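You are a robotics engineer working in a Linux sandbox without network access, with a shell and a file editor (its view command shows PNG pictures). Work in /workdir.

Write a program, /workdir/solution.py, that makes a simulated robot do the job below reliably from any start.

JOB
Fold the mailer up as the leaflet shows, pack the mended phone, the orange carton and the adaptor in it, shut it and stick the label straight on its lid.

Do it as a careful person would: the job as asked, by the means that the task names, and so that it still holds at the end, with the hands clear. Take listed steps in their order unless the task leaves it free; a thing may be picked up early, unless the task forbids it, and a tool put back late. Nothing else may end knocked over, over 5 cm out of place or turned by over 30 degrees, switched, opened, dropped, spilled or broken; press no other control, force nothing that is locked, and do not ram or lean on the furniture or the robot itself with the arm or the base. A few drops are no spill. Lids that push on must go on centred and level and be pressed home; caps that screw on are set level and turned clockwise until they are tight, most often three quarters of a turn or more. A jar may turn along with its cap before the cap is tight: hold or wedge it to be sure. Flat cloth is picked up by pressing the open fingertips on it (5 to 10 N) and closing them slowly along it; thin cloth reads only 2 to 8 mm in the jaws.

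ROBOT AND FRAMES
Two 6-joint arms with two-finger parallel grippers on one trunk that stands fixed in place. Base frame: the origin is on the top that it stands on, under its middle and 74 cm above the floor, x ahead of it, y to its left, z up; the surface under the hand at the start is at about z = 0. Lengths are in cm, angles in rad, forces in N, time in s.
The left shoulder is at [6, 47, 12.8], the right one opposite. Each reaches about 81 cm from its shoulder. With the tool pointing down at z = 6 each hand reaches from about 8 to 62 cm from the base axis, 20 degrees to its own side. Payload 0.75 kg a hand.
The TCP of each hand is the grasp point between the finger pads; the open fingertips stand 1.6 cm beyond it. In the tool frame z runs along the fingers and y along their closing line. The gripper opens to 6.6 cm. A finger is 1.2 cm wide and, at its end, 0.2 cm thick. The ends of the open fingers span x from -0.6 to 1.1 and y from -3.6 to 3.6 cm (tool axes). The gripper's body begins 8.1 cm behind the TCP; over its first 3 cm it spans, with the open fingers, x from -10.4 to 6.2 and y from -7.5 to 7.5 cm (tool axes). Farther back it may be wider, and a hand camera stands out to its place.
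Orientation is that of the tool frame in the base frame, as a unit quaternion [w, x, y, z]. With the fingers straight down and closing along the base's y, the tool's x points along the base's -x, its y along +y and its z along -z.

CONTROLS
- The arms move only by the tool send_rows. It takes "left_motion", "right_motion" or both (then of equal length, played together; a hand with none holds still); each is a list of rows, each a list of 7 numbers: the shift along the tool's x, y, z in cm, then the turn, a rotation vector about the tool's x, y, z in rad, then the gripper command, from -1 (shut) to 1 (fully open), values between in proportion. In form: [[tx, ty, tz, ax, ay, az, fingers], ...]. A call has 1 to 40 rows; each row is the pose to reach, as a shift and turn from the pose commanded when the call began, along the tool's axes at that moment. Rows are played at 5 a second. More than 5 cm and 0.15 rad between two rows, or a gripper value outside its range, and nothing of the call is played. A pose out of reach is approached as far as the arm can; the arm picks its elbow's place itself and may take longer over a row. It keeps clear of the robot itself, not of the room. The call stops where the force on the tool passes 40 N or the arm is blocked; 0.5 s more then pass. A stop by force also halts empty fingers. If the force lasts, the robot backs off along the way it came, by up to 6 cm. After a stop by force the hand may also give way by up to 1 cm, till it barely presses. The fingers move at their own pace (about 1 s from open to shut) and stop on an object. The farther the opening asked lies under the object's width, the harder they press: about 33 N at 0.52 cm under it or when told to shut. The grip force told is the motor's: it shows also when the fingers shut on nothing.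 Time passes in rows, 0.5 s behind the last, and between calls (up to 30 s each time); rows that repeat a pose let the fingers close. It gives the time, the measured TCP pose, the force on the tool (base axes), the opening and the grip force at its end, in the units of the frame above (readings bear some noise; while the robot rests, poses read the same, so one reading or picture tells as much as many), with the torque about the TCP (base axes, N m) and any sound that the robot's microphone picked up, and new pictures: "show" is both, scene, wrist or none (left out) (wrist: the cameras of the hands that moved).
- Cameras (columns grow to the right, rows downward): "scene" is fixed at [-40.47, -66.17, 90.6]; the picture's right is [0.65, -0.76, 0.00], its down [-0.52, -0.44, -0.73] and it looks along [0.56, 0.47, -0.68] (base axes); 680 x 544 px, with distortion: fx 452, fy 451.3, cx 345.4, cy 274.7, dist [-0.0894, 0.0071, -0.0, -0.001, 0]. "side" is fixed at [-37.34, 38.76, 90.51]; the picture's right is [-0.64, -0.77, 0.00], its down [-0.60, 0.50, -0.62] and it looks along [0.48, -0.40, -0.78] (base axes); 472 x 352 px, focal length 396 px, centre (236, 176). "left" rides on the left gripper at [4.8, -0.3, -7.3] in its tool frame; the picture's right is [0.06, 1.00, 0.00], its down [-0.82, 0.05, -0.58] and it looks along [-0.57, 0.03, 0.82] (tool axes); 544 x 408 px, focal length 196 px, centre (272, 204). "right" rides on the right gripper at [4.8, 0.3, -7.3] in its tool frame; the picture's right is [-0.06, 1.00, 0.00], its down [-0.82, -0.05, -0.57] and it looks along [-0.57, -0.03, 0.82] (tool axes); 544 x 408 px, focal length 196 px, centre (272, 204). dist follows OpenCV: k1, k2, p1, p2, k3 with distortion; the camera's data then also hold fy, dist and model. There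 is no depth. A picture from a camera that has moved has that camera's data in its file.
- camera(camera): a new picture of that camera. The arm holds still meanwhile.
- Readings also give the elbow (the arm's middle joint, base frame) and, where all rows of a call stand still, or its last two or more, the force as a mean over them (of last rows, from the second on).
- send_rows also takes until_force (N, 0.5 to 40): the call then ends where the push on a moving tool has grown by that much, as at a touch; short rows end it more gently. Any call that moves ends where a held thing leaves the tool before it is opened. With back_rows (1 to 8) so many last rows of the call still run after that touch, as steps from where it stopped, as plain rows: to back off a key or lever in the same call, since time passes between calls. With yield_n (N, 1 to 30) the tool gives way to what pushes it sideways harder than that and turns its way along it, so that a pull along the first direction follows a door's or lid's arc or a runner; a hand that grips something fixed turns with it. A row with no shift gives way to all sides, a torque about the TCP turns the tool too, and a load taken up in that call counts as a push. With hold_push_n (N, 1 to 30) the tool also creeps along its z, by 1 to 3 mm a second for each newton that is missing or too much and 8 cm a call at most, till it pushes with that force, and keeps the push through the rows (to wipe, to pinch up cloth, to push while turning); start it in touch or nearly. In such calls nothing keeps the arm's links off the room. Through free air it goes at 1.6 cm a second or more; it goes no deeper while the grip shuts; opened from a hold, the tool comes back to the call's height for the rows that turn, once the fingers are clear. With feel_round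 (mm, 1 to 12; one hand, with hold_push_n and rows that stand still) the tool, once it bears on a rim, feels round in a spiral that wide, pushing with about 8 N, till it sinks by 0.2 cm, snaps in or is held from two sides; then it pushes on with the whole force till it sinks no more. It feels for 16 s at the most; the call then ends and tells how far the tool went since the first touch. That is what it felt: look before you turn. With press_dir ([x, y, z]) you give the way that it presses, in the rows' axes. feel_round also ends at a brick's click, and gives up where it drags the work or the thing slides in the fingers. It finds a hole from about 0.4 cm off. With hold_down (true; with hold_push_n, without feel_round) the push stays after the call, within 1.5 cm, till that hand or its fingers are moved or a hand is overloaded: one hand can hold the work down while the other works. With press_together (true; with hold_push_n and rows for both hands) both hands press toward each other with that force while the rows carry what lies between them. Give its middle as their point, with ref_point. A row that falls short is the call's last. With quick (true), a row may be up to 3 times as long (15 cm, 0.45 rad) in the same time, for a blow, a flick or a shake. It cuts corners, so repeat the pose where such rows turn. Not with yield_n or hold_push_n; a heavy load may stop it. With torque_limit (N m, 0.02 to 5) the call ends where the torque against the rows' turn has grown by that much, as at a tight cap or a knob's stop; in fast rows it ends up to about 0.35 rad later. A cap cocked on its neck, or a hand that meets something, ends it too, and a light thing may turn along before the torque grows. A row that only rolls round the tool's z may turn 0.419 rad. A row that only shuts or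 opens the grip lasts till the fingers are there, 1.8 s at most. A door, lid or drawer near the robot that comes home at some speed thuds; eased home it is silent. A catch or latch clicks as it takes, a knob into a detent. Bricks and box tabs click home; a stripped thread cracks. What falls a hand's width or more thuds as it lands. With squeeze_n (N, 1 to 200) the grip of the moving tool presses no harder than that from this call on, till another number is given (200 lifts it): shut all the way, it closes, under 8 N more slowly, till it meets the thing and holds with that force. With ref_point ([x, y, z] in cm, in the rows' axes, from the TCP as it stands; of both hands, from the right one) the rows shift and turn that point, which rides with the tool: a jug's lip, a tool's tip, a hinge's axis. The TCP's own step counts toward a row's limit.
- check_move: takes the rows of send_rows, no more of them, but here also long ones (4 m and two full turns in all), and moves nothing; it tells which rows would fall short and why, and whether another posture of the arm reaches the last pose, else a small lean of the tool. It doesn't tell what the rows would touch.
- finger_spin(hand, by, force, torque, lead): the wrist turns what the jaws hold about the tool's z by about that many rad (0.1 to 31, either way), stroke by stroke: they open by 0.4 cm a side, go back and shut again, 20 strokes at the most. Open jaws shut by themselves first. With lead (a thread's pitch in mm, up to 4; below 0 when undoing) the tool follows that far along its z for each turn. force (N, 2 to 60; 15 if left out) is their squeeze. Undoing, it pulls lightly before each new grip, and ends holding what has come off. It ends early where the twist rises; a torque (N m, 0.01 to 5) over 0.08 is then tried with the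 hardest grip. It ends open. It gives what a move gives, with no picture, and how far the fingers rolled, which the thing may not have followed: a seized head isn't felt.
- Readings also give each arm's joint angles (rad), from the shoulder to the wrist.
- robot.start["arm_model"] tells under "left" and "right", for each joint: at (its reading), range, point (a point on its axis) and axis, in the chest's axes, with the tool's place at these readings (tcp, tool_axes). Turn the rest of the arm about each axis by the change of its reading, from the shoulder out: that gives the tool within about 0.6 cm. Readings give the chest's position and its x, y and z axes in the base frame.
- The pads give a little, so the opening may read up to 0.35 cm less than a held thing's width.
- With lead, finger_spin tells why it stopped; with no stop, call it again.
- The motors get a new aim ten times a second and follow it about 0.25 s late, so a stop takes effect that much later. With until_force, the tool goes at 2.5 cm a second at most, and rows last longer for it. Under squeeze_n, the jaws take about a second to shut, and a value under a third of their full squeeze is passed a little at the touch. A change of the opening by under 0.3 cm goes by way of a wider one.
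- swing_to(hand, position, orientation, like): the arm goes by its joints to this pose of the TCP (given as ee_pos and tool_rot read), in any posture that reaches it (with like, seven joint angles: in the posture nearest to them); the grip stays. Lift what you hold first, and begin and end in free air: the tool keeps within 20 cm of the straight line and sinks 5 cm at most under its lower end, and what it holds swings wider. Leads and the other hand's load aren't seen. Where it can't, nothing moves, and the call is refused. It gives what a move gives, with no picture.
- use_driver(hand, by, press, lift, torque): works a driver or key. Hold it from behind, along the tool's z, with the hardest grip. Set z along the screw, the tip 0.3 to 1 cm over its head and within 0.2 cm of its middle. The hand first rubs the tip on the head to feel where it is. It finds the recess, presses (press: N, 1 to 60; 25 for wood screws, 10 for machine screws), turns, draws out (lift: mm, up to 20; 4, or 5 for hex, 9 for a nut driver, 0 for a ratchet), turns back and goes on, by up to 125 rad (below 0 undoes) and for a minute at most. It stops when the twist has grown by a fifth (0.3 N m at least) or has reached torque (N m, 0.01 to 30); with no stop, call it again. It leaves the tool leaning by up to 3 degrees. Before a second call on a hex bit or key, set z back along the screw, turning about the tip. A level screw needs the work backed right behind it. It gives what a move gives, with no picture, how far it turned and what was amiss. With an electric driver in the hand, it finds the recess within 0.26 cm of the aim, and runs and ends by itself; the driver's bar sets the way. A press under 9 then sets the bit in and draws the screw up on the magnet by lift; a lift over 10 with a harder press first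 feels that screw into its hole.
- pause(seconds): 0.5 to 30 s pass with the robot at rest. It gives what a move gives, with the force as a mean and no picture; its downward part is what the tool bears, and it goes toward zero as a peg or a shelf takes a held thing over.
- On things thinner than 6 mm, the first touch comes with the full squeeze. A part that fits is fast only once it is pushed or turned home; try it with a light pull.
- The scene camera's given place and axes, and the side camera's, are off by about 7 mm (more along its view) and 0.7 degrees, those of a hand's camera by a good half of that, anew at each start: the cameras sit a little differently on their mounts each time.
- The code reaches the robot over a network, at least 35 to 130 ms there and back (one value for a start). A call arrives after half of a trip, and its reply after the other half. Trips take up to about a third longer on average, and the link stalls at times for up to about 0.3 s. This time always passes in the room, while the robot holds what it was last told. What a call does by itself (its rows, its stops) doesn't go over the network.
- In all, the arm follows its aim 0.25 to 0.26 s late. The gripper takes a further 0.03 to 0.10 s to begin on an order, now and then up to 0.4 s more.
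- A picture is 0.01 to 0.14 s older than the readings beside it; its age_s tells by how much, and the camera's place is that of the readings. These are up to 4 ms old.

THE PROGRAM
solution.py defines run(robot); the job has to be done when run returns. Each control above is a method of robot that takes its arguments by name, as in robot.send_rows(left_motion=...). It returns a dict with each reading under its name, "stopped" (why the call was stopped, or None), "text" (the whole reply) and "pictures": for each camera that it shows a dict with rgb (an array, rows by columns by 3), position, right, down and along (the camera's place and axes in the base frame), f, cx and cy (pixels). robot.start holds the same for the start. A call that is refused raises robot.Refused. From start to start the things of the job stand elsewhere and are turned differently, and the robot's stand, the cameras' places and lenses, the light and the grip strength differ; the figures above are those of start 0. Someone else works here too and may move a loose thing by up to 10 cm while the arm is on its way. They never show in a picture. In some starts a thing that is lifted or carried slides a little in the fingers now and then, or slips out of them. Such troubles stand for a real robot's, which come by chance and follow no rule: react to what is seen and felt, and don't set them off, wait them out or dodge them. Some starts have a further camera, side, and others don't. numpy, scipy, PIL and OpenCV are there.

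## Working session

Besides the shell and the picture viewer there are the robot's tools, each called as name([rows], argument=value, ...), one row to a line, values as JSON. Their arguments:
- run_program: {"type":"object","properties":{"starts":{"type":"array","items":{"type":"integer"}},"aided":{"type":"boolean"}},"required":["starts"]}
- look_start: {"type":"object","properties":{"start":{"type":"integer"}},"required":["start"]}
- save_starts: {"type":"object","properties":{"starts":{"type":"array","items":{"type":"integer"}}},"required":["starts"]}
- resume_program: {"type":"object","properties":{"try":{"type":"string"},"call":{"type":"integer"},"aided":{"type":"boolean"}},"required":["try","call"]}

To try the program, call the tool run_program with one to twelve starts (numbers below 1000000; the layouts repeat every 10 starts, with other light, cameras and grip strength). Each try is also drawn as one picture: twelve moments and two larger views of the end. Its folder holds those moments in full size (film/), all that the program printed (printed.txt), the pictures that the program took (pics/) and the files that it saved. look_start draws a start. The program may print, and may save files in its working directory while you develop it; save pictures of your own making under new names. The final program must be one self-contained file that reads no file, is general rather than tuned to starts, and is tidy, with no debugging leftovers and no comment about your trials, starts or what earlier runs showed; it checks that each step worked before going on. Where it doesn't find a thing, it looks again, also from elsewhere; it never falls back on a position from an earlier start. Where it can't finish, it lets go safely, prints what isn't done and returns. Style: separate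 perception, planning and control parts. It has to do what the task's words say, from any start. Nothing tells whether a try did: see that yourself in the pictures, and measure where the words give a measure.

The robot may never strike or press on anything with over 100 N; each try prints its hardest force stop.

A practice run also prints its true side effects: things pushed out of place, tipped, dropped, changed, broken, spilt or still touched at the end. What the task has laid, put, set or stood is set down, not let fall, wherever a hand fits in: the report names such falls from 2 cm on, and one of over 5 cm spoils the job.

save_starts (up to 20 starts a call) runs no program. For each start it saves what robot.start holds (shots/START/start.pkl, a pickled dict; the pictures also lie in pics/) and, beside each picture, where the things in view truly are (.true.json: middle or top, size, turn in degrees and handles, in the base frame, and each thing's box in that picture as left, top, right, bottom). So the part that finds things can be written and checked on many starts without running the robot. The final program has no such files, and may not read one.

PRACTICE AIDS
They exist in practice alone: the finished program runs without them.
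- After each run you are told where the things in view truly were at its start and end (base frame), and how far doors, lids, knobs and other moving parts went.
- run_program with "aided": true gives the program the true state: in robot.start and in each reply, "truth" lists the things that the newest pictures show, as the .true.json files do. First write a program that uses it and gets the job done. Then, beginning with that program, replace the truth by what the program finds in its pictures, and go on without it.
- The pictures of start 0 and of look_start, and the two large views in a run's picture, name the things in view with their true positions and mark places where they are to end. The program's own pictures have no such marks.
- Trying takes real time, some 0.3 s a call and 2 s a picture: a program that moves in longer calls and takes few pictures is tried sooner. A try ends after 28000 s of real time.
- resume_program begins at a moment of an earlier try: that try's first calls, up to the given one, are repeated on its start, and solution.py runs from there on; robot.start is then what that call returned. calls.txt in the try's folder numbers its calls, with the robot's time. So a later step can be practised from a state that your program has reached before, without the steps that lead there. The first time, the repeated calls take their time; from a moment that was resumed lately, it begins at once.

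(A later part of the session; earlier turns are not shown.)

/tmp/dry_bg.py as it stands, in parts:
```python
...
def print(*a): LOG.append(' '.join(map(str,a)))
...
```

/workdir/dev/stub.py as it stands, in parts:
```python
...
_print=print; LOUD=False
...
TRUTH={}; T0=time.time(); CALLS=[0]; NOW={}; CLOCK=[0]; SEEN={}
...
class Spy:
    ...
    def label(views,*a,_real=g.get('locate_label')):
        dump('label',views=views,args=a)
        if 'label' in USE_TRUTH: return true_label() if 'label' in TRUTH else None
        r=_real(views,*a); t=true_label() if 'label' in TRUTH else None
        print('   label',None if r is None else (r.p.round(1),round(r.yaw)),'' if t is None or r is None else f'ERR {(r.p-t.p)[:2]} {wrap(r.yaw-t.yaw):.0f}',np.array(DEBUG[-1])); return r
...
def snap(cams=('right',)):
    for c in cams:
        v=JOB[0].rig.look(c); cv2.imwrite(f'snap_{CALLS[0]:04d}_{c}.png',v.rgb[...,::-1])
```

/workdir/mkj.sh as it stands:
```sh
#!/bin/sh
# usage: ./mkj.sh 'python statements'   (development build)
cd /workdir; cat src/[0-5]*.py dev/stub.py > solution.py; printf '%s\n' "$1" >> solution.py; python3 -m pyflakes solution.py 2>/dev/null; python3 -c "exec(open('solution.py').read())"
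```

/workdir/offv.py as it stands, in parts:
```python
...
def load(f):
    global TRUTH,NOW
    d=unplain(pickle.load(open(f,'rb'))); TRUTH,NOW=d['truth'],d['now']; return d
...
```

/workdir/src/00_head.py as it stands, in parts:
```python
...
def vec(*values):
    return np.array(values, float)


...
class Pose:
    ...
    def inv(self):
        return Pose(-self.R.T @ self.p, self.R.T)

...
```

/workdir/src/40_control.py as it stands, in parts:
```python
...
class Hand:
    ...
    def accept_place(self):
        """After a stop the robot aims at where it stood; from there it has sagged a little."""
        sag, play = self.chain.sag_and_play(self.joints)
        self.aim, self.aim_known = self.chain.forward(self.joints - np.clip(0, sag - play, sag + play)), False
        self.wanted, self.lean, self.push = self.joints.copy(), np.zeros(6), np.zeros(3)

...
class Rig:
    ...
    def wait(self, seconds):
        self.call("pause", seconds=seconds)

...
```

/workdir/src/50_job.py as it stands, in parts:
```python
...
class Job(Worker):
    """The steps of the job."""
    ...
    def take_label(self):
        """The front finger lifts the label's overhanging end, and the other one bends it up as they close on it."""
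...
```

```bash
cd /workdir; sed -n 1,235p src/50_job.py
```

```text
# =============================================================================
# The job
# =============================================================================

BASE_FRAME = Pose()
TROUBLES = (Failed, ValueError, cv2.error)  # a fit can break down on a picture that shows nothing of use


class Worker:
    """Looks, moves and holds, with what is known of the table kept up to date."""

    def __init__(self, robot):
        self.rig = Rig(robot)
        self.left, self.right = self.rig.hands["left"], self.rig.hands["right"]
        self.mailer, self.blocks, self.label = Mailer(), {}, None
        self.holder, self.views = None, {}

    # -- looking --

    def look_all(self):
        self.views = {view.name: view for view in self.rig.look_all()}
        return list(self.views.values())

    def observe(self, **expected):
        """Updates the mailer's pose and shape; `expected` are the angles that the last move should have left."""
        before = self.mailer.pose
        self.mailer.track(self.look_all(), expected)
        if not self.mailer.is_near(before, 3.5, 10):
            raise Failed("the mailer is not where it was")

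    def angle(self, panel):
        return self.mailer.angles.get(panel, 0.0)

    # -- moving --

    def other(self, hand):
        return self.left if hand is self.right else self.right

    def room(self, hand, but=None):
        return Room({name: block for name, block in self.blocks.items() if name != but},
                    self.mailer.pose, self.mailer.angles, [self.other(hand).balls()])

    def go(self, hand, *waypoints, speed=8.0, frame=None):
        """Straight through waypoints, which are in the mailer's frame unless another is given."""
        frame = frame or self.mailer.pose
        self.rig.play({hand: hand.line([(frame @ pose, gap) for pose, gap in waypoints], speed)})

    def travel(self, hand, waypoint, frame=None, but=None):
        """Through free air, round whatever is in the way."""
        tip, gap = (frame or self.mailer.pose) @ waypoint[0], waypoint[1]
        joints = posture(hand.model, tip)
        route = joints is not None and plan_route(hand.model, hand.wanted, joints, max(gap, hand.opening),
                                                  self.room(hand, but), hand.load)
        if not route:
            raise OutOfReach(f"the {hand.name} hand has no way to {tip.p.round(1)}")
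        self.rig.play({hand: hand.through(route, gap, 22)})
        if np.linalg.norm(hand.tip.p - tip.p) > 0.6:
            self.rig.swing(hand, tip)

    def stay(self, hand, gap=None, push=None, rows=2):
        """Changes the opening or the force with which the hand pushes, without moving it."""
        hand.push = hand.push if push is None else push
        self.go(hand, *[(hand.goal, hand.gap if gap is None else gap)] * rows, frame=BASE_FRAME)

    def draw_back(self, hand, distance, rise=0.0):
        """Stops pushing, rises a little and backs away along the fingers."""
        hand.push = np.zeros(3)
        start = raised((hand.goal, hand.gap), rise)
        self.go(hand, start, backed(start, distance), speed=12, frame=BASE_FRAME)

    def park(self, hand):
        pose, gap = hand.moves.parked()
        self.travel(hand, (pose, 0 if len(hand.load) else gap), BASE_FRAME)

    # -- holding the mailer --

    def press(self, hand, waypoint, force=12):
        """Sets the fingertips on a spot and keeps pushing down."""
        pose, gap = waypoint
        corner = np.abs(pose.R[2, :2]) @ (FINGER_HALF_WIDTH, FINGER_END + gap / 2)
        self.travel(hand, backed(raised(waypoint, 1.8 + self.angle("base") / 4), 1.8))
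        self.go(hand, raised(waypoint, corner + 0.5), speed=15)
        self.go(hand, raised(waypoint, corner - 0.15), speed=3)
        self.stay(hand, push=-force * EZ)

    def hold_wall(self, hand):
        """This hand pinches the front wall and holds it upright; then the other one lets go."""
        if self.holder is hand and not hand.pinches_card():
            self.let_go_of_wall()
        if self.holder is not hand:
            angle = self.angle("front")
            self.travel(hand, hand.moves.round_front_wall(angle, 9, 3))
            self.go(hand, hand.moves.round_front_wall(angle, gap=3))
            self.stay(hand, gap=0, rows=3)
            if not hand.pinches_card():
                raise Failed("the front wall is not in the fingers")
            self.let_go_of_wall()
            self.holder = hand
        self.lean_wall(87)

    def lean_wall(self, angle, force=10):
        self.holder.push = self.mailer.pose.R @ vec(3 * (angle > 90), 0, -force)
        self.go(self.holder, *[self.holder.moves.round_front_wall(angle)] * 2)

    def let_go_of_wall(self):
        hand, self.holder = self.holder, None
        if hand:
            self.stay(hand, push=np.zeros(3), rows=1)
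            self.stay(hand, gap=3, rows=1)
            self.draw_back(hand, 4.5)

    def stand_back(self, keep_hold):
        """Takes the hands away from the work after something went wrong."""
        for hand in sorted(self.rig.hands.values(), key=lambda hand: hand is self.holder):
            if hand is self.holder and keep_hold and hand.pinches_card():
                continue
            if hand is self.holder:
                self.holder = None
            gap = hand.gap if len(hand.load) else max(hand.gap, hand.opening + 1)
            for move in (partial(self.stay, hand, gap, np.zeros(3)), partial(self.draw_back, hand, 5, 0.5),
                         partial(self.park, hand)):
                try:
                    move()
                except Failed as trouble:
                    print(f"While standing back: {trouble}.")


class Job(Worker):
    """The steps of the job."""

    def __init__(self, robot):
        super().__init__(robot)
        self.phases = work_phases()
        self.phase = self.place = self.carried = self.feeder_edge = None
        self.packed, self.clicked, self.lookout_shift = set(), set(), np.zeros(3)
        self.lid_home = self.label_taken = self.label_laid = False

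    def steps(self):
        """(title, action, check) in the order of the work."""
        left, right, angle = self.left, self.right, self.angle

        def side(hand):
            s = hand.moves.suffix
            return [(f"turn the {hand.name} {wall} ear in", partial(self.fold_ear, hand, wall),
                     lambda name=wall + "ear" + s: angle(name) > 80) for wall in ("back", "front")] + [
                (f"roll the {hand.name} side over", partial(self.roll_side, hand),
                 lambda: hand in self.clicked and angle("outer" + s) > 80)]

        def wing(hand):
            return (f"fold the {hand.name} wing", partial(self.fold_wing, hand),
                    lambda: angle("wing" + hand.moves.suffix) > 85)

        def item(name):
            return f"pack the {name}", partial(self.pack, name), lambda: name in self.packed

        def place(phase, move):
            return (f"bring the mailer to its place for the {phase}", partial(move, phase),
                    lambda: self.phase == phase and self.mailer.is_near(self.place, 1.8, 5))

        return [("find the mailer and the things", self.survey, lambda: len(self.blocks) == 4),
                place("walls", self.drag_blank),
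                ("lift the front edge", self.lift_front_edge, lambda: angle("back") > 8 or angle("front") > 15, 6),
                ("crease the front wall", self.crease_front_wall, lambda: angle("front") > 15),
                ("fold the back wall", self.fold_back_wall, lambda: angle("back") > 60),
                ("fold the front wall", self.fold_front_wall, lambda: angle("front") > 60),
                ("prop the back wall", self.prop_back_wall, lambda: angle("backearR") < -35),
                *side(left), place("second side", partial(self.shift_mailer, left)), *side(right),
                wing(right), wing(left),
                ("fold the tuck flap", self.fold_tuck, lambda: angle("tuck") > 49),
                place("packing", partial(self.shift_mailer, right)),
                *map(item, ITEMS),
                ("shut the lid", self.shut_lid, lambda: self.lid_home and angle("back") + angle("lid") > 162),
                ("take the label", self.take_label, lambda: self.label_taken),
                ("lay the label on the lid", self.lay_label, lambda: self.label_laid),
                ("stick the label down, straight", self.press_label, self.label_sits, 2)]

    def attempt(self, title, step, done, tries=4):
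        """Does a step until its check passes."""
        for attempt in range(tries):
            try:
                self.keep_in_place()
                step()
                if done():
                    return
                print(f"{title}: not yet as it should be.")
            except TROUBLES as trouble:
                print(f"{title}: {trouble}.")
            if self.carried and not self.has_grip_on(self.carried):
                self.left.load, self.carried = NO_LOAD, None
            self.stand_back(keep_hold=attempt < 2)
            if self.mailer.pose:
                self.mailer.search(self.look_all())
            if done():
                return
        raise Failed(f"{tries} tries did not do it")

    def finish(self):
        """Sets down whatever is still held, and takes the hands away."""
        try:
            if self.carried:
                taken = np.c_[self.mailer.edges(), np.ones(len(EDGE_POINTS))]
                self.set_down(free_spot(self.left, self.carried, taken, self.room(self.left)))
            if len(self.right.load):
                at = self.right.moves.with_label
                self.travel(self.right, at(-1, 7, 42), self.label)
                self.right.load = NO_LOAD
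                self.go(self.right, at(-1, 1, 42), at(-1, 1, 42, 3), speed=3, frame=self.label)
        except Failed as trouble:
            print(f"While setting down: {trouble}.")
        self.stand_back(keep_hold=False)

    # -- finding things --

    def survey(self):
        for hand in self.rig.hands.values():
            self.rig.swing(hand, hand.moves.parked()[0])
        if self.mailer.pose is None:
            self.calibrate()
        self.find_label()
        self.find_items(list(ITEMS))

    def calibrate(self):
        """Finds the flat blank, and uses it to measure the errors of the arms and the cameras."""
        for hand in self.rig.hands.values():
            hand.model.values = np.zeros(len(ArmModel.SPREAD))
        blank = find_blank(self.look_all()) or next(filter(None, map(find_blank, self.lookout_views(self.right))), None)
        if blank is None:
            raise Failed("the flat mailer is nowhere to be seen")
        calibration = Calibration({name: hand.model for name, hand in self.rig.hands.items()}, blank)
        for hand in self.rig.hands.values():
            centre = Pose((np.clip(blank.p[0], 18, 26), hand.side * np.clip(hand.side * blank.p[1], -6, 10), 0))
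            views = []
            for waypoint in hand.moves.over_blank():
```

```bash
cd /workdir; cat src/27_things.py
```

```text
# ---- the things to pack, and the label ----

ON_A_PLANE = (2, 2, 0.01, 0.001, 0.001, 0.3)
BLUR = 1.0  # px


def rectangle(back, front, half_width):
    return vec((back, -half_width, 0), (front, -half_width, 0), (front, half_width, 0), (back, half_width, 0))


def rim_of(corners, sides=(0, 1, 2, 3), count=14):
    """Points on a rectangle's sides, short of its corners, and the sides' outsides."""
    ends = [(corners[k], corners[(k + 1) % 4]) for k in sides]
    points = [a + (b - a) * share for a, b in ends for share in np.linspace(0.13, 0.87, count)]
    return np.array(points), np.repeat([np.cross(unit(b - a), EZ) for a, b in ends], count, axis=0)


def match_pattern(views, images, centre, half, inside, around, yaws, allowed=None):
    """Where, in the level square round `centre`, the images are high on one rectangle and low in a larger one round it.

    Gives its pose, and the contrast summed over the views.
    """
    scale, size = 3, int(np.linalg.norm(around, axis=1).max()) + 1
    half += size
    evidence = np.float32(sum(sample(image, top_view(view, centre, half, scale, centre[2]), 0)
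                              for view, image in zip(views, images)))
    ticks = np.arange(len(evidence) - 2 * size * scale) / scale - half + size
    mask = allowed and np.uint8(allowed(centre[0] + ticks[None, :], centre[1] + ticks[:, None]))
    best = None
    for yaw in yaws:
        inner, outer = (np.float32(stencil([corners], yaw, size, scale)) for corners in (inside, around))
        ring = outer * (1 - inner)
        scores = cv2.matchTemplate(evidence, inner / inner.sum() - ring / ring.sum(), cv2.TM_CCORR)
        _, score, _, place = cv2.minMaxLoc(scores, mask)
        if best is None or score > best[1]:
            best = flat_pose(*centre[:2] + ticks[list(place)], yaw, centre[2]), score
    return best


def fit_outline(views, images, frame, rim, height, spreads, reaches=(1.3, 0.9, 0.6, 0.5)):
    """Moves a frame until the outline of a block in it lies where the images fall from high to low.

    The rim is that of the block's top. Blur may make the block look larger or smaller all round by a few pixels.
    Also gives the share of the outline that was found.
    """
    points, outward = rim
    x, steps = np.zeros(7), np.linspace(-1.2, 1.2, 49)
    for reach in reaches:
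        matches, numbers = [], []
        for view, image in zip(views, images):
            camera = (frame @ Pose().nudged(x[:6])).inv() @ view.pose
            edge = points - height * np.outer(((camera.p - points) * outward).sum(1) > 0, EZ)
            pixels, normal = view.normals(edge, np.cross(EZ, outward), outward, camera)
            pixels = pixels + x[6] * normal
            width = max(reach * view.focal[0] / max(view.depth(edge, camera).mean(), 4), 2.5)
            inner, outer = (sample(image, pixels[:, None] + normal[:, None] * (width * steps[:, None] + k))
                            for k in (-1.2, 1.2))
            step, strength = best_step(np.nan_to_num(inner - outer), steps)
            good = (strength > 0.3) & (view.depth(edge, camera) > 2)
            matches.append((view, edge[good], (pixels + normal * width * step[:, None])[good], normal[good], width))
            numbers.append(np.flatnonzero(good))

        def residuals(d):
            moved = frame @ Pose().nudged(d[:6])
            return np.concatenate([(((view.project(moved @ edge) - found) * normal).sum(1) + d[6]) / width
                                   for view, edge, found, normal, width in matches])

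        x, _, r = robust_fit(residuals, x, 0.3, np.diag(vec(*spreads, BLUR) ** -2.0))
    return frame @ Pose().nudged(x[:6]), len(set(np.concatenate(numbers)[np.abs(r) < 0.55])) / len(points)


def colour_of(name, view, mailer):
    """Near 1 where a picture has this thing's colour.

    The phone is grey inside a blue frame. In a glare the orange carton is paler than card.
    """
    if name == "phone":
        blue = np.float32(ramp(view.yellow, -0.28, -0.4) * (view.red > 20))
        near_blue = cv2.dilate(blue, np.ones((55, 55) if view.name in HANDS else (9, 9)))
        return np.maximum(ramp(view.yellow, -0.06, -0.2), ramp(view.yellow, 0.02, -0.06) * view.not_red) * near_blue
    if name == "carton":
        green = view.over_table(view.green, -0.55)
        orange = ramp(view.yellow, 0.24, 0.36) * ramp(green, 0.22, 0.12) * ramp(view.bright, -0.5, -0.3)
        pale = np.maximum(ramp(view.yellow, -0.14, -0.06), 0.7 * view.white) * ramp(view.bright, -0.18, 0)
        apart = 1 - cv2.dilate(covered(view, mailer.edges()), np.ones((15, 15) if view.name in HANDS else (7, 7)))
        return np.maximum(orange, 0.8 * pale * apart) * view.not_red
    return view.white


def among_the_things(x, y):
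    return (x > -3) & (x < 54) & (y > -30) & (y < 58) & ((x < 47.5) | (y < 27)) & ((x < 36) | (y > -22))


def locate_item(name, views, mailer, near=None):
    """A thing that lies flat, anywhere on the table or close to the block `near`; None if it is not seen.

    All pictures may suggest a place, but the hand's pictures have to bear it out.
    """
    size, close = ITEMS[name], [view for view in views if view.name in HANDS]
    top = rectangle(-size[0] / 2, size[0] / 2, size[1] / 2)
    colours = {view: colour_of(name, view, mailer) for view in views}
    centre, half = (near.pose.p + size[2] / 2 * EZ, 12) if near else (vec(25, 14, size[2]), 44)
    solid = [np.maximum(colours[view], view.not_red * ~view.card) for view in close]
    for group in (views, close):
        guess, contrast = match_pattern(group, [colours[view] for view in group], centre, half,
                                        top, top + 1.5 * np.sign(top), range(0, 180, 6), among_the_things)
        pose, found = max((fit_outline(close, solid, guess @ flat_pose(0, 0, yaw), rim_of(top), size[2], ON_A_PLANE)
                           for yaw in ((0, 30, -30, 90) if name == "adaptor" else (0,))), key=lambda fit: fit[1])
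        DEBUG.append((contrast, found))
        if contrast > 0.5 and found > 0.65:
            return Block(pose.shifted(-size[2] / 2 * EZ), size)
    return None


def lies_in_box(name, view, mailer):
    """Whether a picture from above the open box shows this thing on its floor."""
    size = ITEMS[name]
    top = rectangle(-size[0] / 2, size[0] / 2, size[1] / 2)
    colour = view.grey if name == "adaptor" else colour_of(name, view, mailer)
    _, contrast = match_pattern([view], [colour], mailer.pose @ vec(0, 0, CARD + size[2]), 10,
                                top, top + 1.5 * np.sign(top), range(0, 180, 10), mailer.is_under)
    DEBUG.append((contrast,))
    return contrast > 0.33


def locate_label(views, near=None):
    """The label's pose on its feeder, with x away from the end that overhangs; None if it is not seen.

    The overhanging end may be bent, so only the rest counts.
    """
    views = [view for view in views if view.name in HANDS]
    images, rest = [view.white for view in views], rectangle(-1.2, LABEL[0] / 2, LABEL[1] / 2)
    on_dark = [view.white - 0.5 * (1 - view.white) * view.not_red * ~view.card for view in views]
    if near:
        centre, half, yaws = near.p, 4, near.yaw + np.arange(-20, 21, 4)
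    else:
        centre, half, yaws = vec(25, -38, FEEDER[2]), 22, range(-80, 81, 5)
    guess, contrast = match_pattern(views, on_dark, centre, half, rest, rectangle(-1.2, 9, FEEDER[1] / 2 - 0.5), yaws)
    pose, found = fit_outline(views, images, guess, rim_of(rest, (0, 1, 2)), 0, ON_A_PLANE)
    DEBUG.append((contrast, found))
    return pose if contrast > 0.9 and found > 0.75 else None


def locate_held_label(views, tip):
    """How far the label stands out of the fingers, and its shift and turn between them; None if it is not there."""
    images, flat = [view.white for view in views], tip @ Pose(R=np.column_stack([EZ, EX, EY]))
    drooping, spreads = flat @ Pose(R=turn(EY, -LABEL_DROOP)), (1.5, 1.5, 0.2, 0.06, 0.1, 0.2)
    fits = [(*fit_outline(views, images, drooping, rim_of(rectangle(0.5, free, LABEL[1] / 2), (0, 1, 2)),
                          0, spreads, (1.2, 0.7, 0.4, 0.25)), free) for free in (5.5, 7, 8.5)]
    pose, found, free = max(fits, key=lambda fit: fit[1] + 0.02 * fit[2])
    held = flat.inv() @ pose
    DEBUG.append((found, held.p, np.degrees(logm(held.R))))
    return (free + held.p[0], Pose((held.p[1], 0, 0), turn(EY, held.yaw))) if found > 0.7 else None


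def locate_stuck_label(views, lid):
    """The label's pose in the frame `lid`, which is where it should lie; None if it does not lie flat there."""
    images, whole = [view.white for view in views], rectangle(-LABEL[0] / 2, LABEL[0] / 2, LABEL[1] / 2)
    yaws = lid.yaw + np.arange(-40, 41, 5)
    guess, _ = match_pattern(views, images, lid.p, 5, whole, whole + 1.5 * np.sign(whole), yaws)
    pose, found = fit_outline(views, images, guess, rim_of(whole), 0, (2, 2, 0.3, 0.02, 0.02, 0.3))
    DEBUG.append((found,))
    return lid.inv() @ pose if found > 0.7 else None
```

```bash
cd /workdir; cat > /tmp/e3.py <<'E'
_go=Job.go
def go(self,hand,*w,**k):
    _go(self,hand,*w,**k)
    if STEP[0]=='take the label' and k.get('frame') is self.label:
        snap(); T=TRUTH.get('label')
        L=self.label.inv()
        _print('tip',(L@hand.tip).p,'err',(L@hand.tip).p-(L@hand.goal).p,'w',hand.opening,T and ('label',L@vec(*T['centre']),T['size'],T['tilt'],T['foot_top_z']))
Job.go=go
STOP=23
E
./mkj.sh "$(cat /tmp/e3.py)"
```

```text
(no output)
```

run_program(starts=[400], aided=true)

```text
start 400: the program ran to its end; ended at 720 s after 516 calls; force stops 0; side effects: send label is still touched; picture: runs/136_start400/film.png
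truly, at the start (base frame, cm): mailer middle [14.5, -9.0, 0.2], turned -95.0 degrees; mended phone middle [5.2, 25.9, 0.8], turned -93.0 degrees; mailer inside top [14.9, -9.0, 0.3], turned -95.0 degrees; orange carton middle [20.1, 32.6, 0.8], turned -87.0 degrees; adaptor middle [17.3, 22.6, 1.1], turned -102.0 degrees; label middle [29.2, -42.6, 7.5], turned -127.0 degrees; mailer lid middle [33.7, -10.6, 0.2], turned to -0.0 degrees (shut 90.0, open 0.0); mailer right lid wing middle [32.7, -22.4, 0.2], turned to 0.0 degrees (shut 90.0, open 0.0); mailer back wall middle [24.2, -9.8, 0.2], turned to -0.0 degrees (shut 90.0, open 0.0); mailer tuck flap middle [42.8, -11.3, 0.2], turned to -0.0 degrees (shut 90.0, open 0.0); mailer right back ear middle [23.0, -22.5, 0.2], turned to 0.0 degrees (shut 90.0, open 0.0); mailer left lid wing middle [34.7, 1.3, 0.2], turned to 0.0 degrees (shut 90.0, open 0.0); mailer left back ear middle [25.1, 3.0, 0.2], turned to 0.0 degrees (shut 90.0, open 0.0); mailer right outer wall middle [13.3, -22.8, 0.2], turned to 0.0 degrees (shut 90.0, open 0.0); mailer left inner wall middle [16.3, 12.6, 0.2], turned to 0.0 degrees (shut 90.0, open 0.0); mailer right wall top middle [13.0, -26.7, 0.2], turned to 0.0 degrees (shut 90.0, open 0.0)
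truly, at the end (base frame, cm): label middle [31.1, -44.1, 19.1], turned -126.0 degrees; mailer lid middle [27.8, 2.3, 7.0], turned to 91.1 degrees (shut 90.0, open 0.0); mailer front wall middle [21.2, 2.2, 3.7], turned to 83.8 degrees (shut 90.0, open 0.0); mailer tuck flap middle [21.8, 2.2, 3.6], turned to 88.4 degrees (shut 90.0, open 0.0); mailer right wall top middle [27.8, -7.7, 7.3], turned to 81.4 degrees (shut 90.0, open 0.0); mailer left wall top middle [27.7, 12.3, 7.3], turned to 82.6 degrees (shut 90.0, open 0.0); mailer right front ear middle [24.1, -7.8, 3.8], turned to 89.5 degrees (shut 90.0, open 0.0); mailer left front ear middle [23.9, 12.3, 3.8], turned to 89.5 degrees (shut 90.0, open 0.0); mailer right inner wall middle [27.8, -7.4, 3.9], turned to 97.9 degrees (shut 90.0, open 0.0); mailer left inner wall middle [27.7, 11.9, 3.8], turned to 96.8 degrees (shut 90.0, open 0.0); mailer right outer wall middle [27.8, -8.1, 3.7], turned to 89.7 degrees (shut 90.0, open 0.0); mailer back wall middle [33.8, 2.3, 3.7], turned to 91.1 degrees (shut 90.0, open 0.0); label feeder middle [32.2, -44.9, 3.8], turned -127.0 degrees; mailer left outer wall middle [27.6, 12.6, 3.7], turned to 89.7 degrees (shut 90.0, open 0.0); leaflet middle [52.4, -51.0, 13.3], turned -90.0 degrees
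truly, parts that move: mailer lid turns from 90 (shut) to 0 (open) degrees: -0 at the start, -12.2 to 91.1 on the way, 91.1 at the end; mailer right lid wing turns from 90 (shut) to 0 (open) degrees: 0 at the start, 0 to 172 on the way, 90.8 at the end; mailer back wall turns from 90 (shut) to 0 (open) degrees: -0 at the start, -0 to 137.8 on the way, 91.1 at the end; mailer tuck flap turns from 90 (shut) to 0 (open) degrees: -0 at the start, -0 to 108.2 on the way, 88.4 at the end; mailer right back ear turns from 90 (shut) to 0 (open) degrees: 0 at the start, -101.5 to 167.5 on the way, 89.6 at the end; mailer left lid wing turns from 90 (shut) to 0 (open) degrees: 0 at the start, 0 to 172 on the way, 94.8 at the end; mailer left back ear turns from 90 (shut) to 0 (open) degrees: 0 at the start, -5.8 to 165 on the way, 89.7 at the end; mailer right outer wall turns from 90 (shut) to 0 (open) degrees: 0 at the start, -3.8 to 90.6 on the way, 89.7 at the end
tip [-1.67  0.04  0.79] err [0.1  0.04 0.1 ] w 6.6 ('label', array([ 0.51,  0.46, -0.  ]), [6.0, 9.0, 0.0], 0, [7.4, 7.6])
tip [-1.47 -0.05 -0.33] err [ 0.01 -0.05 -0.01] w 6.6 ('label', array([ 0.51,  0.46, -0.  ]), [6.0, 9.0, 0.0], 0, [7.4, 7.6])
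tip [-0.73  0.16 -0.35] err [-0.01  0.16  0.12] w 6.6 ('label', array([0.57, 0.38, 0.5 ]), [6.0, 9.0, 0.0], 16, [7.5, 8.4])
tip [-0.63  0.12  0.35] err [-0.01  0.12  0.16] w 6.6 ('label', array([0.57, 0.38, 0.7 ]), [6.0, 9.0, 0.0], 7, [7.5, 8.9])
tip [-0.35  0.09  0.92] err [0.07 0.09 0.14] w 6.6 ('label', array([0.65, 0.44, 1.1 ]), [6.0, 9.0, 0.0], 13, [7.5, 9.6])
tip [-1.61  0.02  0.76] err [0.03 0.02 0.04] w 4.03 ('label', array([0.65, 0.44, 1.1 ]), [6.0, 9.0, 0.0], 15, [7.5, 9.7])
tip [-1.98 -0.03  0.71] err [ 0.1  -0.03  0.  ] w 3.04 ('label', array([0.85, 0.34, 1.2 ]), [6.0, 9.0, 0.0], 14, [7.5, 9.8])
tip [-2.33 -0.02  0.81] err [ 0.04 -0.02  0.06] w 2.02 ('label', array([0.93, 0.4 , 1.3 ]), [6.0, 9.0, 0.0], 15, [7.5, 10.0])
tip [-2.31  0.1   1.  ] err [0.05 0.1  0.15] w 1.03 ('label', array([1.15, 0.44, 1.4 ]), [6.0, 9.0, 0.0], 11, [7.5, 10.3])
tip [-2.18  0.09  1.24] err [0.02 0.09 0.24] w 0.0 ('label', array([1.23, 0.5 , 1.6 ]), [6.0, 9.0, 0.0], 5, [7.5, 10.8])
tip [ 1.96 -0.05 13.96] err [-0.04 -0.05 -0.04] w 0.0 ('label', array([ 2.93,  0.4 , 11.6 ]), [6.0, 9.0, 0.0], 80, [14.6, 23.5])
END call 516
mended phone [3.7 1.6 1.1] 1 0 [0.3, 1.9]; orange carton [-1.9  4.2  1.1] 0 0 [0.3, 1.9]; adaptor [-1.5 -4.7  1.4] 0 0 [0.3, 2.4]; label [  3.5 -46.2  19.1] 54 80 [14.6, 23.5];
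```

```bash
cd /workdir; cat > sn2.py <<'E'
import sys,cv2,numpy as np,glob
rows=[]
cols=int(sys.argv[1]); ims=[]
for r in sys.argv[2:]:
    fs=sorted(glob.glob(f'/workdir/runs/{r}/snap_*'))
    ims+=[cv2.resize(cv2.imread(f)[10:260,150:400],None,fx=1.3,fy=1.3) for f in fs]
    while len(ims)%cols: ims.append(ims[0]*0)
cv2.imwrite('/workdir/pics/a.png',np.vstack([np.hstack(ims[i:i+cols]) for i in range(0,len(ims),cols)]))
E
python sn2.py 4 136_start400; grep -n "label" runs/136_start400/log.txt | tail; ls runs/136_start400/state_2*
```

```text
3:   label (array([ 28.6, -42.7,   7.5]), -37) ERR [-0.64 -0.11] -0 [1.42 1.  ]
88:## 22 take the label c491 693s
89:   label (array([ 28.5, -42.7,   7.5]), -37) ERR [-0.69 -0.06] 0 [1.44 1.  ]
90:   label None  [0.36 0.33]
92:mended phone [3.7 1.6 1.1] 1 0 [0.3, 1.9]; orange carton [-1.9  4.2  1.1] 0 0 [0.3, 1.9]; adaptor [-1.5 -4.7  1.4] 0 0 [0.3, 2.4]; label [  3.5 -46.2  19.1] 54 80 [14.6, 23.5]; 
runs/136_start400/state_20.pkl
runs/136_start400/state_21.pkl
runs/136_start400/state_22.pkl
runs/136_start400/state_23.pkl
```

View /workdir/pics/a.png

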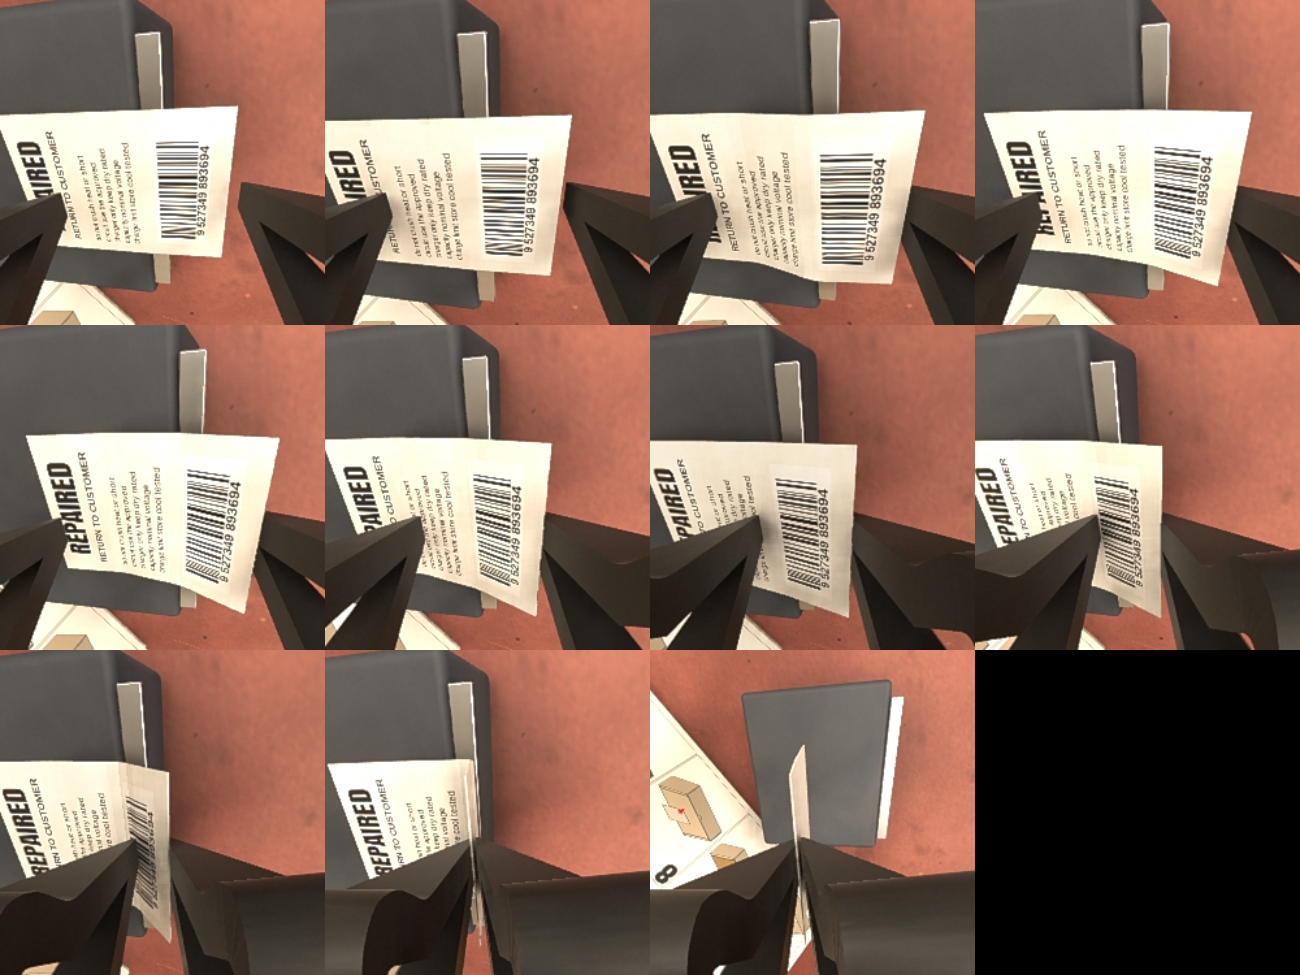

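```bash
cd /workdir; cat > /tmp/e4.py <<'E'
_go=Job.go
def go(self,hand,*w,**k):
    _go(self,hand,*w,**k)
    if STEP[0]=='take the label' and k.get('frame') is self.label:
        snap(); T=TRUTH.get('label')
        L=self.label.inv()
        _print('tip',(L@hand.tip).p,'err',(L@hand.tip).p-(L@hand.goal).p,'w',hand.opening,T and ('label',L@vec(*T['centre']),T['size'],T['tilt'],T['foot_top_z']))
Job.go=go
RESUME='136_start400/state_22.pkl'
def EXP(job):
    job.rig.wait(0.5)
    for h in job.rig.hands.values(): h.accept_place()
    STEP[0]='take the label'; job.take_label()
E
./mkj.sh "$(cat /tmp/e4.py)"
```

```text
(no output)
```

resume_program(try="135_start400", call=525, aided=true)

```text
start 400: the program ran to its end; ended at 764 s after 27 calls; force stops 0; side effects: send label is still touched; picture: runs/137_start400/film.png
truly, at the start (base frame, cm): mailer middle [14.5, -9.0, 0.2], turned -95.0 degrees; mended phone middle [5.2, 25.9, 0.8], turned -93.0 degrees; mailer inside top [14.9, -9.0, 0.3], turned -95.0 degrees; orange carton middle [20.1, 32.6, 0.8], turned -87.0 degrees; adaptor middle [17.3, 22.6, 1.1], turned -102.0 degrees; label middle [29.2, -42.6, 7.5], turned -127.0 degrees; mailer lid middle [33.7, -10.6, 0.2], turned to -0.0 degrees (shut 90.0, open 0.0); mailer right lid wing middle [32.7, -22.4, 0.2], turned to 0.0 degrees (shut 90.0, open 0.0); mailer back wall middle [24.2, -9.8, 0.2], turned to -0.0 degrees (shut 90.0, open 0.0); mailer tuck flap middle [42.8, -11.3, 0.2], turned to -0.0 degrees (shut 90.0, open 0.0); mailer right back ear middle [23.0, -22.5, 0.2], turned to 0.0 degrees (shut 90.0, open 0.0); mailer left lid wing middle [34.7, 1.3, 0.2], turned to 0.0 degrees (shut 90.0, open 0.0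); mailer left back ear middle [25.1, 3.0, 0.2], turned to 0.0 degrees (shut 90.0, open 0.0); mailer right outer wall middle [13.3, -22.8, 0.2], turned to 0.0 degrees (shut 90.0, open 0.0); mailer left inner wall middle [16.3, 12.6, 0.2], turned to 0.0 degrees (shut 90.0, open 0.0); mailer right wall top middle [13.0, -26.7, 0.2], turned to 0.0 degrees (shut 90.0, open 0.0)
truly, at the end (base frame, cm): mailer middle [27.9, 2.2, 0.2], turned -89.0 degrees; mended phone middle [31.4, 3.6, 1.1], turned -179.0 degrees; mailer inside top [28.3, 2.2, 0.3], turned -89.0 degrees; orange carton middle [25.7, 6.2, 1.1], turned -179.0 degrees; adaptor middle [26.3, -2.6, 1.4], turned -179.0 degrees; label middle [31.3, -44.0, 19.0], turned -126.0 degrees; mailer lid middle [27.9, 2.2, 7.0], turned to 91.1 degrees (shut 90.0, open 0.0); mailer front wall middle [21.4, 2.1, 3.7], turned to 84.1 degrees (shut 90.0, open 0.0); mailer tuck flap middle [22.0, 2.1, 3.6], turned to 88.4 degrees (shut 90.0, open 0.0); mailer right wall top middle [28.1, -7.8, 7.3], turned to 81.2 degrees (shut 90.0, open 0.0); mailer left wall top middle [27.7, 12.2, 7.3], turned to 82.1 degrees (shut 90.0, open 0.0); mailer right lid wing middle [28.2, -6.9, 4.4], turned to 92.2 degrees (shut 90.0, open 0.0); mailer right front ear middle [24.4, -7.9, 3.8], turned to 89.5 degrees (shut 90.0, open 0.0); mailer left lid wing middle [27.8, 11.2, 4.4], turned to 95.3 degrees (shut 90.0, open 0.0); mailer left front ear middle [23.9, 12.2, 3.8], turned to 89.5 degrees (shut 90.0, open 0.0); mailer right inner wall middle [28.1, -7.4, 3.9], turned to 98.1 degrees (shut 90.0, open 0.0)
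truly, parts that move: mailer lid turns from 90 (shut) to 0 (open) degrees: -0 at the start, -11.7 to 91.2 on the way, 91.1 at the end; mailer right lid wing turns from 90 (shut) to 0 (open) degrees: 0 at the start, 0 to 172 on the way, 92.2 at the end; mailer back wall turns from 90 (shut) to 0 (open) degrees: -0 at the start, -0 to 137.2 on the way, 91.1 at the end; mailer tuck flap turns from 90 (shut) to 0 (open) degrees: -0 at the start, -0 to 109.2 on the way, 88.4 at the end; mailer right back ear turns from 90 (shut) to 0 (open) degrees: 0 at the start, -101.7 to 167.3 on the way, 89.6 at the end; mailer left lid wing turns from 90 (shut) to 0 (open) degrees: 0 at the start, 0 to 172 on the way, 95.3 at the end; mailer left back ear turns from 90 (shut) to 0 (open) degrees: 0 at the start, -4.8 to 167.7 on the way, 89.7 at the end; mailer right outer wall turns from 90 (shut) to 0 (open) degrees: 0 at the start, -0.9 to 90.6 on the way, 89.6 at the end
tip [-1.76  0.03  0.81] err [0.01 0.03 0.13] w 6.6 ('label', array([ 0.51,  0.44, -0.  ]), [6.0, 9.0, 0.0], 0, [7.4, 7.6])
tip [-1.54  0.01 -0.25] err [-0.06  0.01  0.06] w 6.6 ('label', array([ 0.51,  0.44, -0.  ]), [6.0, 9.0, 0.0], 0, [7.4, 7.6])
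tip [-0.71  0.19 -0.37] err [0.01 0.19 0.1 ] w 6.6 ('label', array([0.65, 0.42, 0.6 ]), [6.0, 9.0, 0.0], 20, [7.5, 8.6])
tip [-0.59  0.13  0.34] err [0.03 0.13 0.15] w 6.6 ('label', array([0.65, 0.42, 0.7 ]), [6.0, 9.0, 0.0], 24, [7.5, 8.8])
tip [-0.49  0.1   0.98] err [-0.07  0.1   0.19] w 6.6 ('label', array([0.65, 0.42, 1.  ]), [6.0, 9.0, 0.0], 13, [7.5, 9.5])
tip [-1.62 -0.03  0.86] err [ 0.02 -0.03  0.15] w 3.98 ('label', array([0.65, 0.42, 1.1 ]), [6.0, 9.0, 0.0], 16, [7.5, 9.8])
tip [-2.05 -0.01  0.86] err [ 0.03 -0.01  0.15] w 2.99 ('label', array([0.79, 0.4 , 1.2 ]), [6.0, 9.0, 0.0], 15, [7.5, 9.9])
tip [-2.34 -0.04  0.9 ] err [ 0.03 -0.04  0.14] w 2.0 ('label', array([1.01, 0.44, 1.3 ]), [6.0, 9.0, 0.0], 15, [7.5, 10.0])
tip [-2.35  0.06  1.1 ] err [0.01 0.06 0.25] w 0.99 ('label', array([1.17, 0.56, 1.4 ]), [6.0, 9.0, 0.0], 12, [7.5, 10.3])
tip [-2.23  0.1   1.3 ] err [-0.03  0.1   0.3 ] w 0.05 ('label', array([1.17, 0.56, 1.6 ]), [6.0, 9.0, 0.0], 3, [7.5, 10.6])
tip [ 2.    0.08 14.1 ] err [-0.    0.08  0.1 ] w 0.05 ('label', array([ 3.03,  0.59, 11.5 ]), [6.0, 9.0, 0.0], 79, [14.6, 23.4])
```

```bash
cd /workdir; python - <<'E'
import json,glob,numpy as np
for s in range(10):
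    T={}
    for f in glob.glob(f'shots/{s}/pics/*.true.json'):
        d=json.load(open(f)); d=d if isinstance(d,list) else d.get('things',d)
        for t in d: T[t['name']]=t
    t=T.get('label')
    if t:
        c=np.array(t['centre']); v=c[:2]-[6,-47]; print(s,c,round(t['yaw']+90),'dist',np.linalg.norm(v).round(1),'az',np.degrees(np.arctan2(v[1],v[0])).round(),t['size'],t['foot_top_z'])
E
grep -n "def finger_at" -A10 src/*.py; grep -n "def posture" -A22 src/30_planning.py; grep -n "class Room" -A50 src/30_planning.py; grep -n "def hand_balls" -B14 -A22 src/30_planning.py
```

```text
0 [ 29.2 -42.6   7.5] -37 dist 23.6 az 11.0 [6.0, 9.0, 0.0] [7.4, 7.6]
1 [ 26.1 -48.7   7.5] -8 dist 20.2 az -5.0 [6.0, 9.0, 0.0] [7.4, 7.6]
2 [ 24.  -46.6   7.5] 12 dist 18.0 az 1.0 [6.0, 9.0, 0.0] [7.4, 7.6]
3 [ 26.4 -45.7   7.5] 21 dist 20.4 az 4.0 [6.0, 9.0, 0.0] [7.4, 7.6]
4 [ 29.4 -33.5   7.5] 0 dist 27.0 az 30.0 [6.0, 9.0, 0.0] [7.4, 7.6]
5 [ 26.9 -36.3   7.5] -9 dist 23.5 az 27.0 [6.0, 9.0, 0.0] [7.4, 7.6]
6 [ 27.7 -48.2   7.5] -34 dist 21.7 az -3.0 [6.0, 9.0, 0.0] [7.4, 7.6]
7 [ 24.1 -40.2   9. ] 8 dist 19.3 az 21.0 [6.0, 9.0, 0.0] [7.3, 10.6]
8 [ 23.8 -50.4   7.5] 13 dist 18.1 az -11.0 [6.0, 9.0, 0.0] [7.4, 7.6]
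9 [ 26.3 -40.2   7.5] 27 dist 21.4 az 19.0 [6.0, 9.0, 0.0] [7.4, 7.6]
src/35_moves.py:11:def finger_at(point, axes, gap, towards):
src/35_moves.py-12-    """The waypoint (tip pose, opening) that puts the finger on the side `towards` at a point."""
src/35_moves.py-13-    return Pose(point, axes) @ Pose((0, -np.sign(axes[:, 1] @ towards) * gap / 2, 0)), gap
src/35_moves.py-14-
src/35_moves.py-15-
src/35_moves.py-16-def backed(waypoint, distance):
src/35_moves.py-17-    return waypoint[0] @ Pose((0, 0, -distance)), waypoint[1]
src/35_moves.py-18-
src/35_moves.py-19-
src/35_moves.py-20-def raised(waypoint, height):
src/35_moves.py-21-    return waypoint[0].shifted(height * EZ), waypoint[1]
83:def posture(model, tip):
84-    """The joint angles for a tip pose with the wrist the usual way round, or None."""
85-    chain = model.chain
86-    waist = chain.home[0] + np.radians(heading(tip.p - chain.points[0]) - heading(chain.tcp.p - chain.points[0]))
87-    for roll in (0, 2, -2):
88-        joints = model.joints_for(tip, vec(waist, 0.1, 2.0, 0, 1.0, roll))
89-        joints[[3, 5]] = wrap(joints[[3, 5]], 2 * np.pi)
90-        if np.abs(model.tip(joints).minus(tip)).max() < 0.02 and joints[4] > 0:
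91-            return joints if joint_margin(chain, joints) > 0.04 else None
92-    return None
93-
94-
95-JOINT_REACH = vec(45, 45, 35, 20, 22, 11)
96-
97-
98-def plan_route(model, start, goal, gap, room, load=NO_LOAD, margin=1.5):
99-    """Joint angles that lead from start to goal through free air, or None.
100-
101-    Two trees grow towards each other. Near its ends the route may be as close
102-    to things as the ends are themselves.
103-    """
104-    def apart(a, b):
105-        return np.linalg.norm((a - b) * JOINT_REACH, axis=-1)
55:class Room:
56-    """What a hand has to keep clear of: blocks, the mailer's panels, the robot and further balls."""
57-
58-    def __init__(self, blocks, mailer=None, angles=None, balls=()):
59-        self.blocks, self.balls = {**KEEP_OUT, **blocks}, np.vstack([TRUNK_BALLS, *balls])
60-        self.panels = {name: (mailer @ pose).inv() for name, pose in panel_poses(angles).items()} if mailer else {}
61-
62-    def gaps(self, balls):
63-        """For each obstacle, how far the nearest of these balls is from it."""
64-        centres, radii = balls[:, :3], balls[:, 3]
65-        found = {"table": (centres[:, 2] - radii).min(),
66-                 "robot": (cdist(centres, self.balls[:, :3]) - radii[:, None] - self.balls[:, 3]).min()}
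67-        for name, block in self.blocks.items():
68-            found[name] = block.gap_to(balls)
69-        for name, to_panel in self.panels.items():
70-            local = to_panel @ centres
71-            found[name] = (np.hypot(beside_panel(name, local), local[:, 2] - CARD / 2) - CARD / 2 - radii).min()
72-        return found
73-
74-    def clearance(self, balls, but=()):
75-        return min(gap for name, gap in self.gaps(balls).items() if name not in but)
76-
77-
78-def joint_margin(chain, joints):
79-    """How far the arm is from its joints' limits and from a straight wrist."""
80-    return min((joints - chain.limits[:, 0]).min(), (chain.limits[:, 1] - joints).min(), abs(joints[4]) - 0.12)
81-
82-
83-def posture(model, tip):
84-    """The joint angles for a tip pose with the wrist the usual way round, or None."""
85-    chain = model.chain
86-    waist = chain.home[0] + np.radians(heading(tip.p - chain.points[0]) - heading(chain.tcp.p - chain.points[0]))
87-    for roll in (0, 2, -2):
88-        joints = model.joints_for(tip, vec(waist, 0.1, 2.0, 0, 1.0, roll))
89-        joints[[3, 5]] = wrap(joints[[3, 5]], 2 * np.pi)
90-        if np.abs(model.tip(joints).minus(tip)).max() < 0.02 and joints[4] > 0:
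91-            return joints if joint_margin(chain, joints) > 0.04 else None
92-    return None
93-
94-
95-JOINT_REACH = vec(45, 45, 35, 20, 22, 11)
96-
97-
98-def plan_route(model, start, goal, gap, room, load=NO_LOAD, margin=1.5):
99-    """Joint angles that lead from start to goal through free air, or None.
100-
101-    Two trees grow towards each other. Near its ends the route may be as close
102-    to things as the ends are themselves.
103-    """
104-    def apart(a, b):
105-        return np.linalg.norm((a - b) * JOINT_REACH, axis=-1)
11-        radius = (outer - inner) / 2 + 0.2
12-        for x in np.linspace(-min(0.5 + 0.31 * depth, 2.6) + radius, 0.5 + 0.33 * min(depth, 6.4) - radius, columns):
13-            rows.append((x, (inner + outer) / 2, -depth, radius))
14-    return np.array(rows)
15-
16-
17-FINGER_BALLS = _finger_balls()
18-BODY_BALLS = np.array([(x, y, -11.2, 1.7) for x in (-0.9, 1.4) for y in np.linspace(-6.1, 6.1, 6)]
19-                      + [(3.5, 0, -9.9, 1.1), (5.2, 0, -9.7, 1.2)]
20-                      + [(0, 0, -depth, 3.4) for depth in (13.5, 16.5, 19.5, 22)]
21-                      + [(-5, 0, -14.3, 2.3), (-8.4, -0.6, -14, 2.4), (-8.4, 0.6, -14, 2.4)])
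22-CAMERA_BALLS = 2 * len(FINGER_BALLS) + np.array([12, 13])
23-
24-
25:def hand_balls(tip, gap):
26-    """The gripper as balls."""
27-    finger = FINGER_BALLS + [0, gap / 2, 0, 0]
28-    balls = np.vstack([np.stack([finger, finger * [1, -1, 1, 1]], 1).reshape(-1, 4), BODY_BALLS])
29-    return np.c_[tip @ balls[:, :3], balls[:, 3]]
30-
31-
32-def ball_row(start, end, radius, count):
33-    return np.c_[np.linspace(start, end, count), np.full(count, radius)]
34-
35-
36-NO_LOAD = np.zeros((0, 4))
37-
38-
39-def arm_balls(model, joints, gap, load=NO_LOAD):
40-    """The gripper, the forearm and a load (given in the tip's frame) as balls."""
41-    tcp, points, _ = model.chain.links(joints + model.values[:6])
42-    foot = model.foot(model.values)
43-    tip = foot @ tcp @ TIP
44-    return np.vstack([hand_balls(tip, gap), ball_row(foot @ points[4], foot @ points[2], 3.6, 9)[1:],
45-                      np.c_[tip @ load[:, :3], load[:, 3]]])
46-
47-
```

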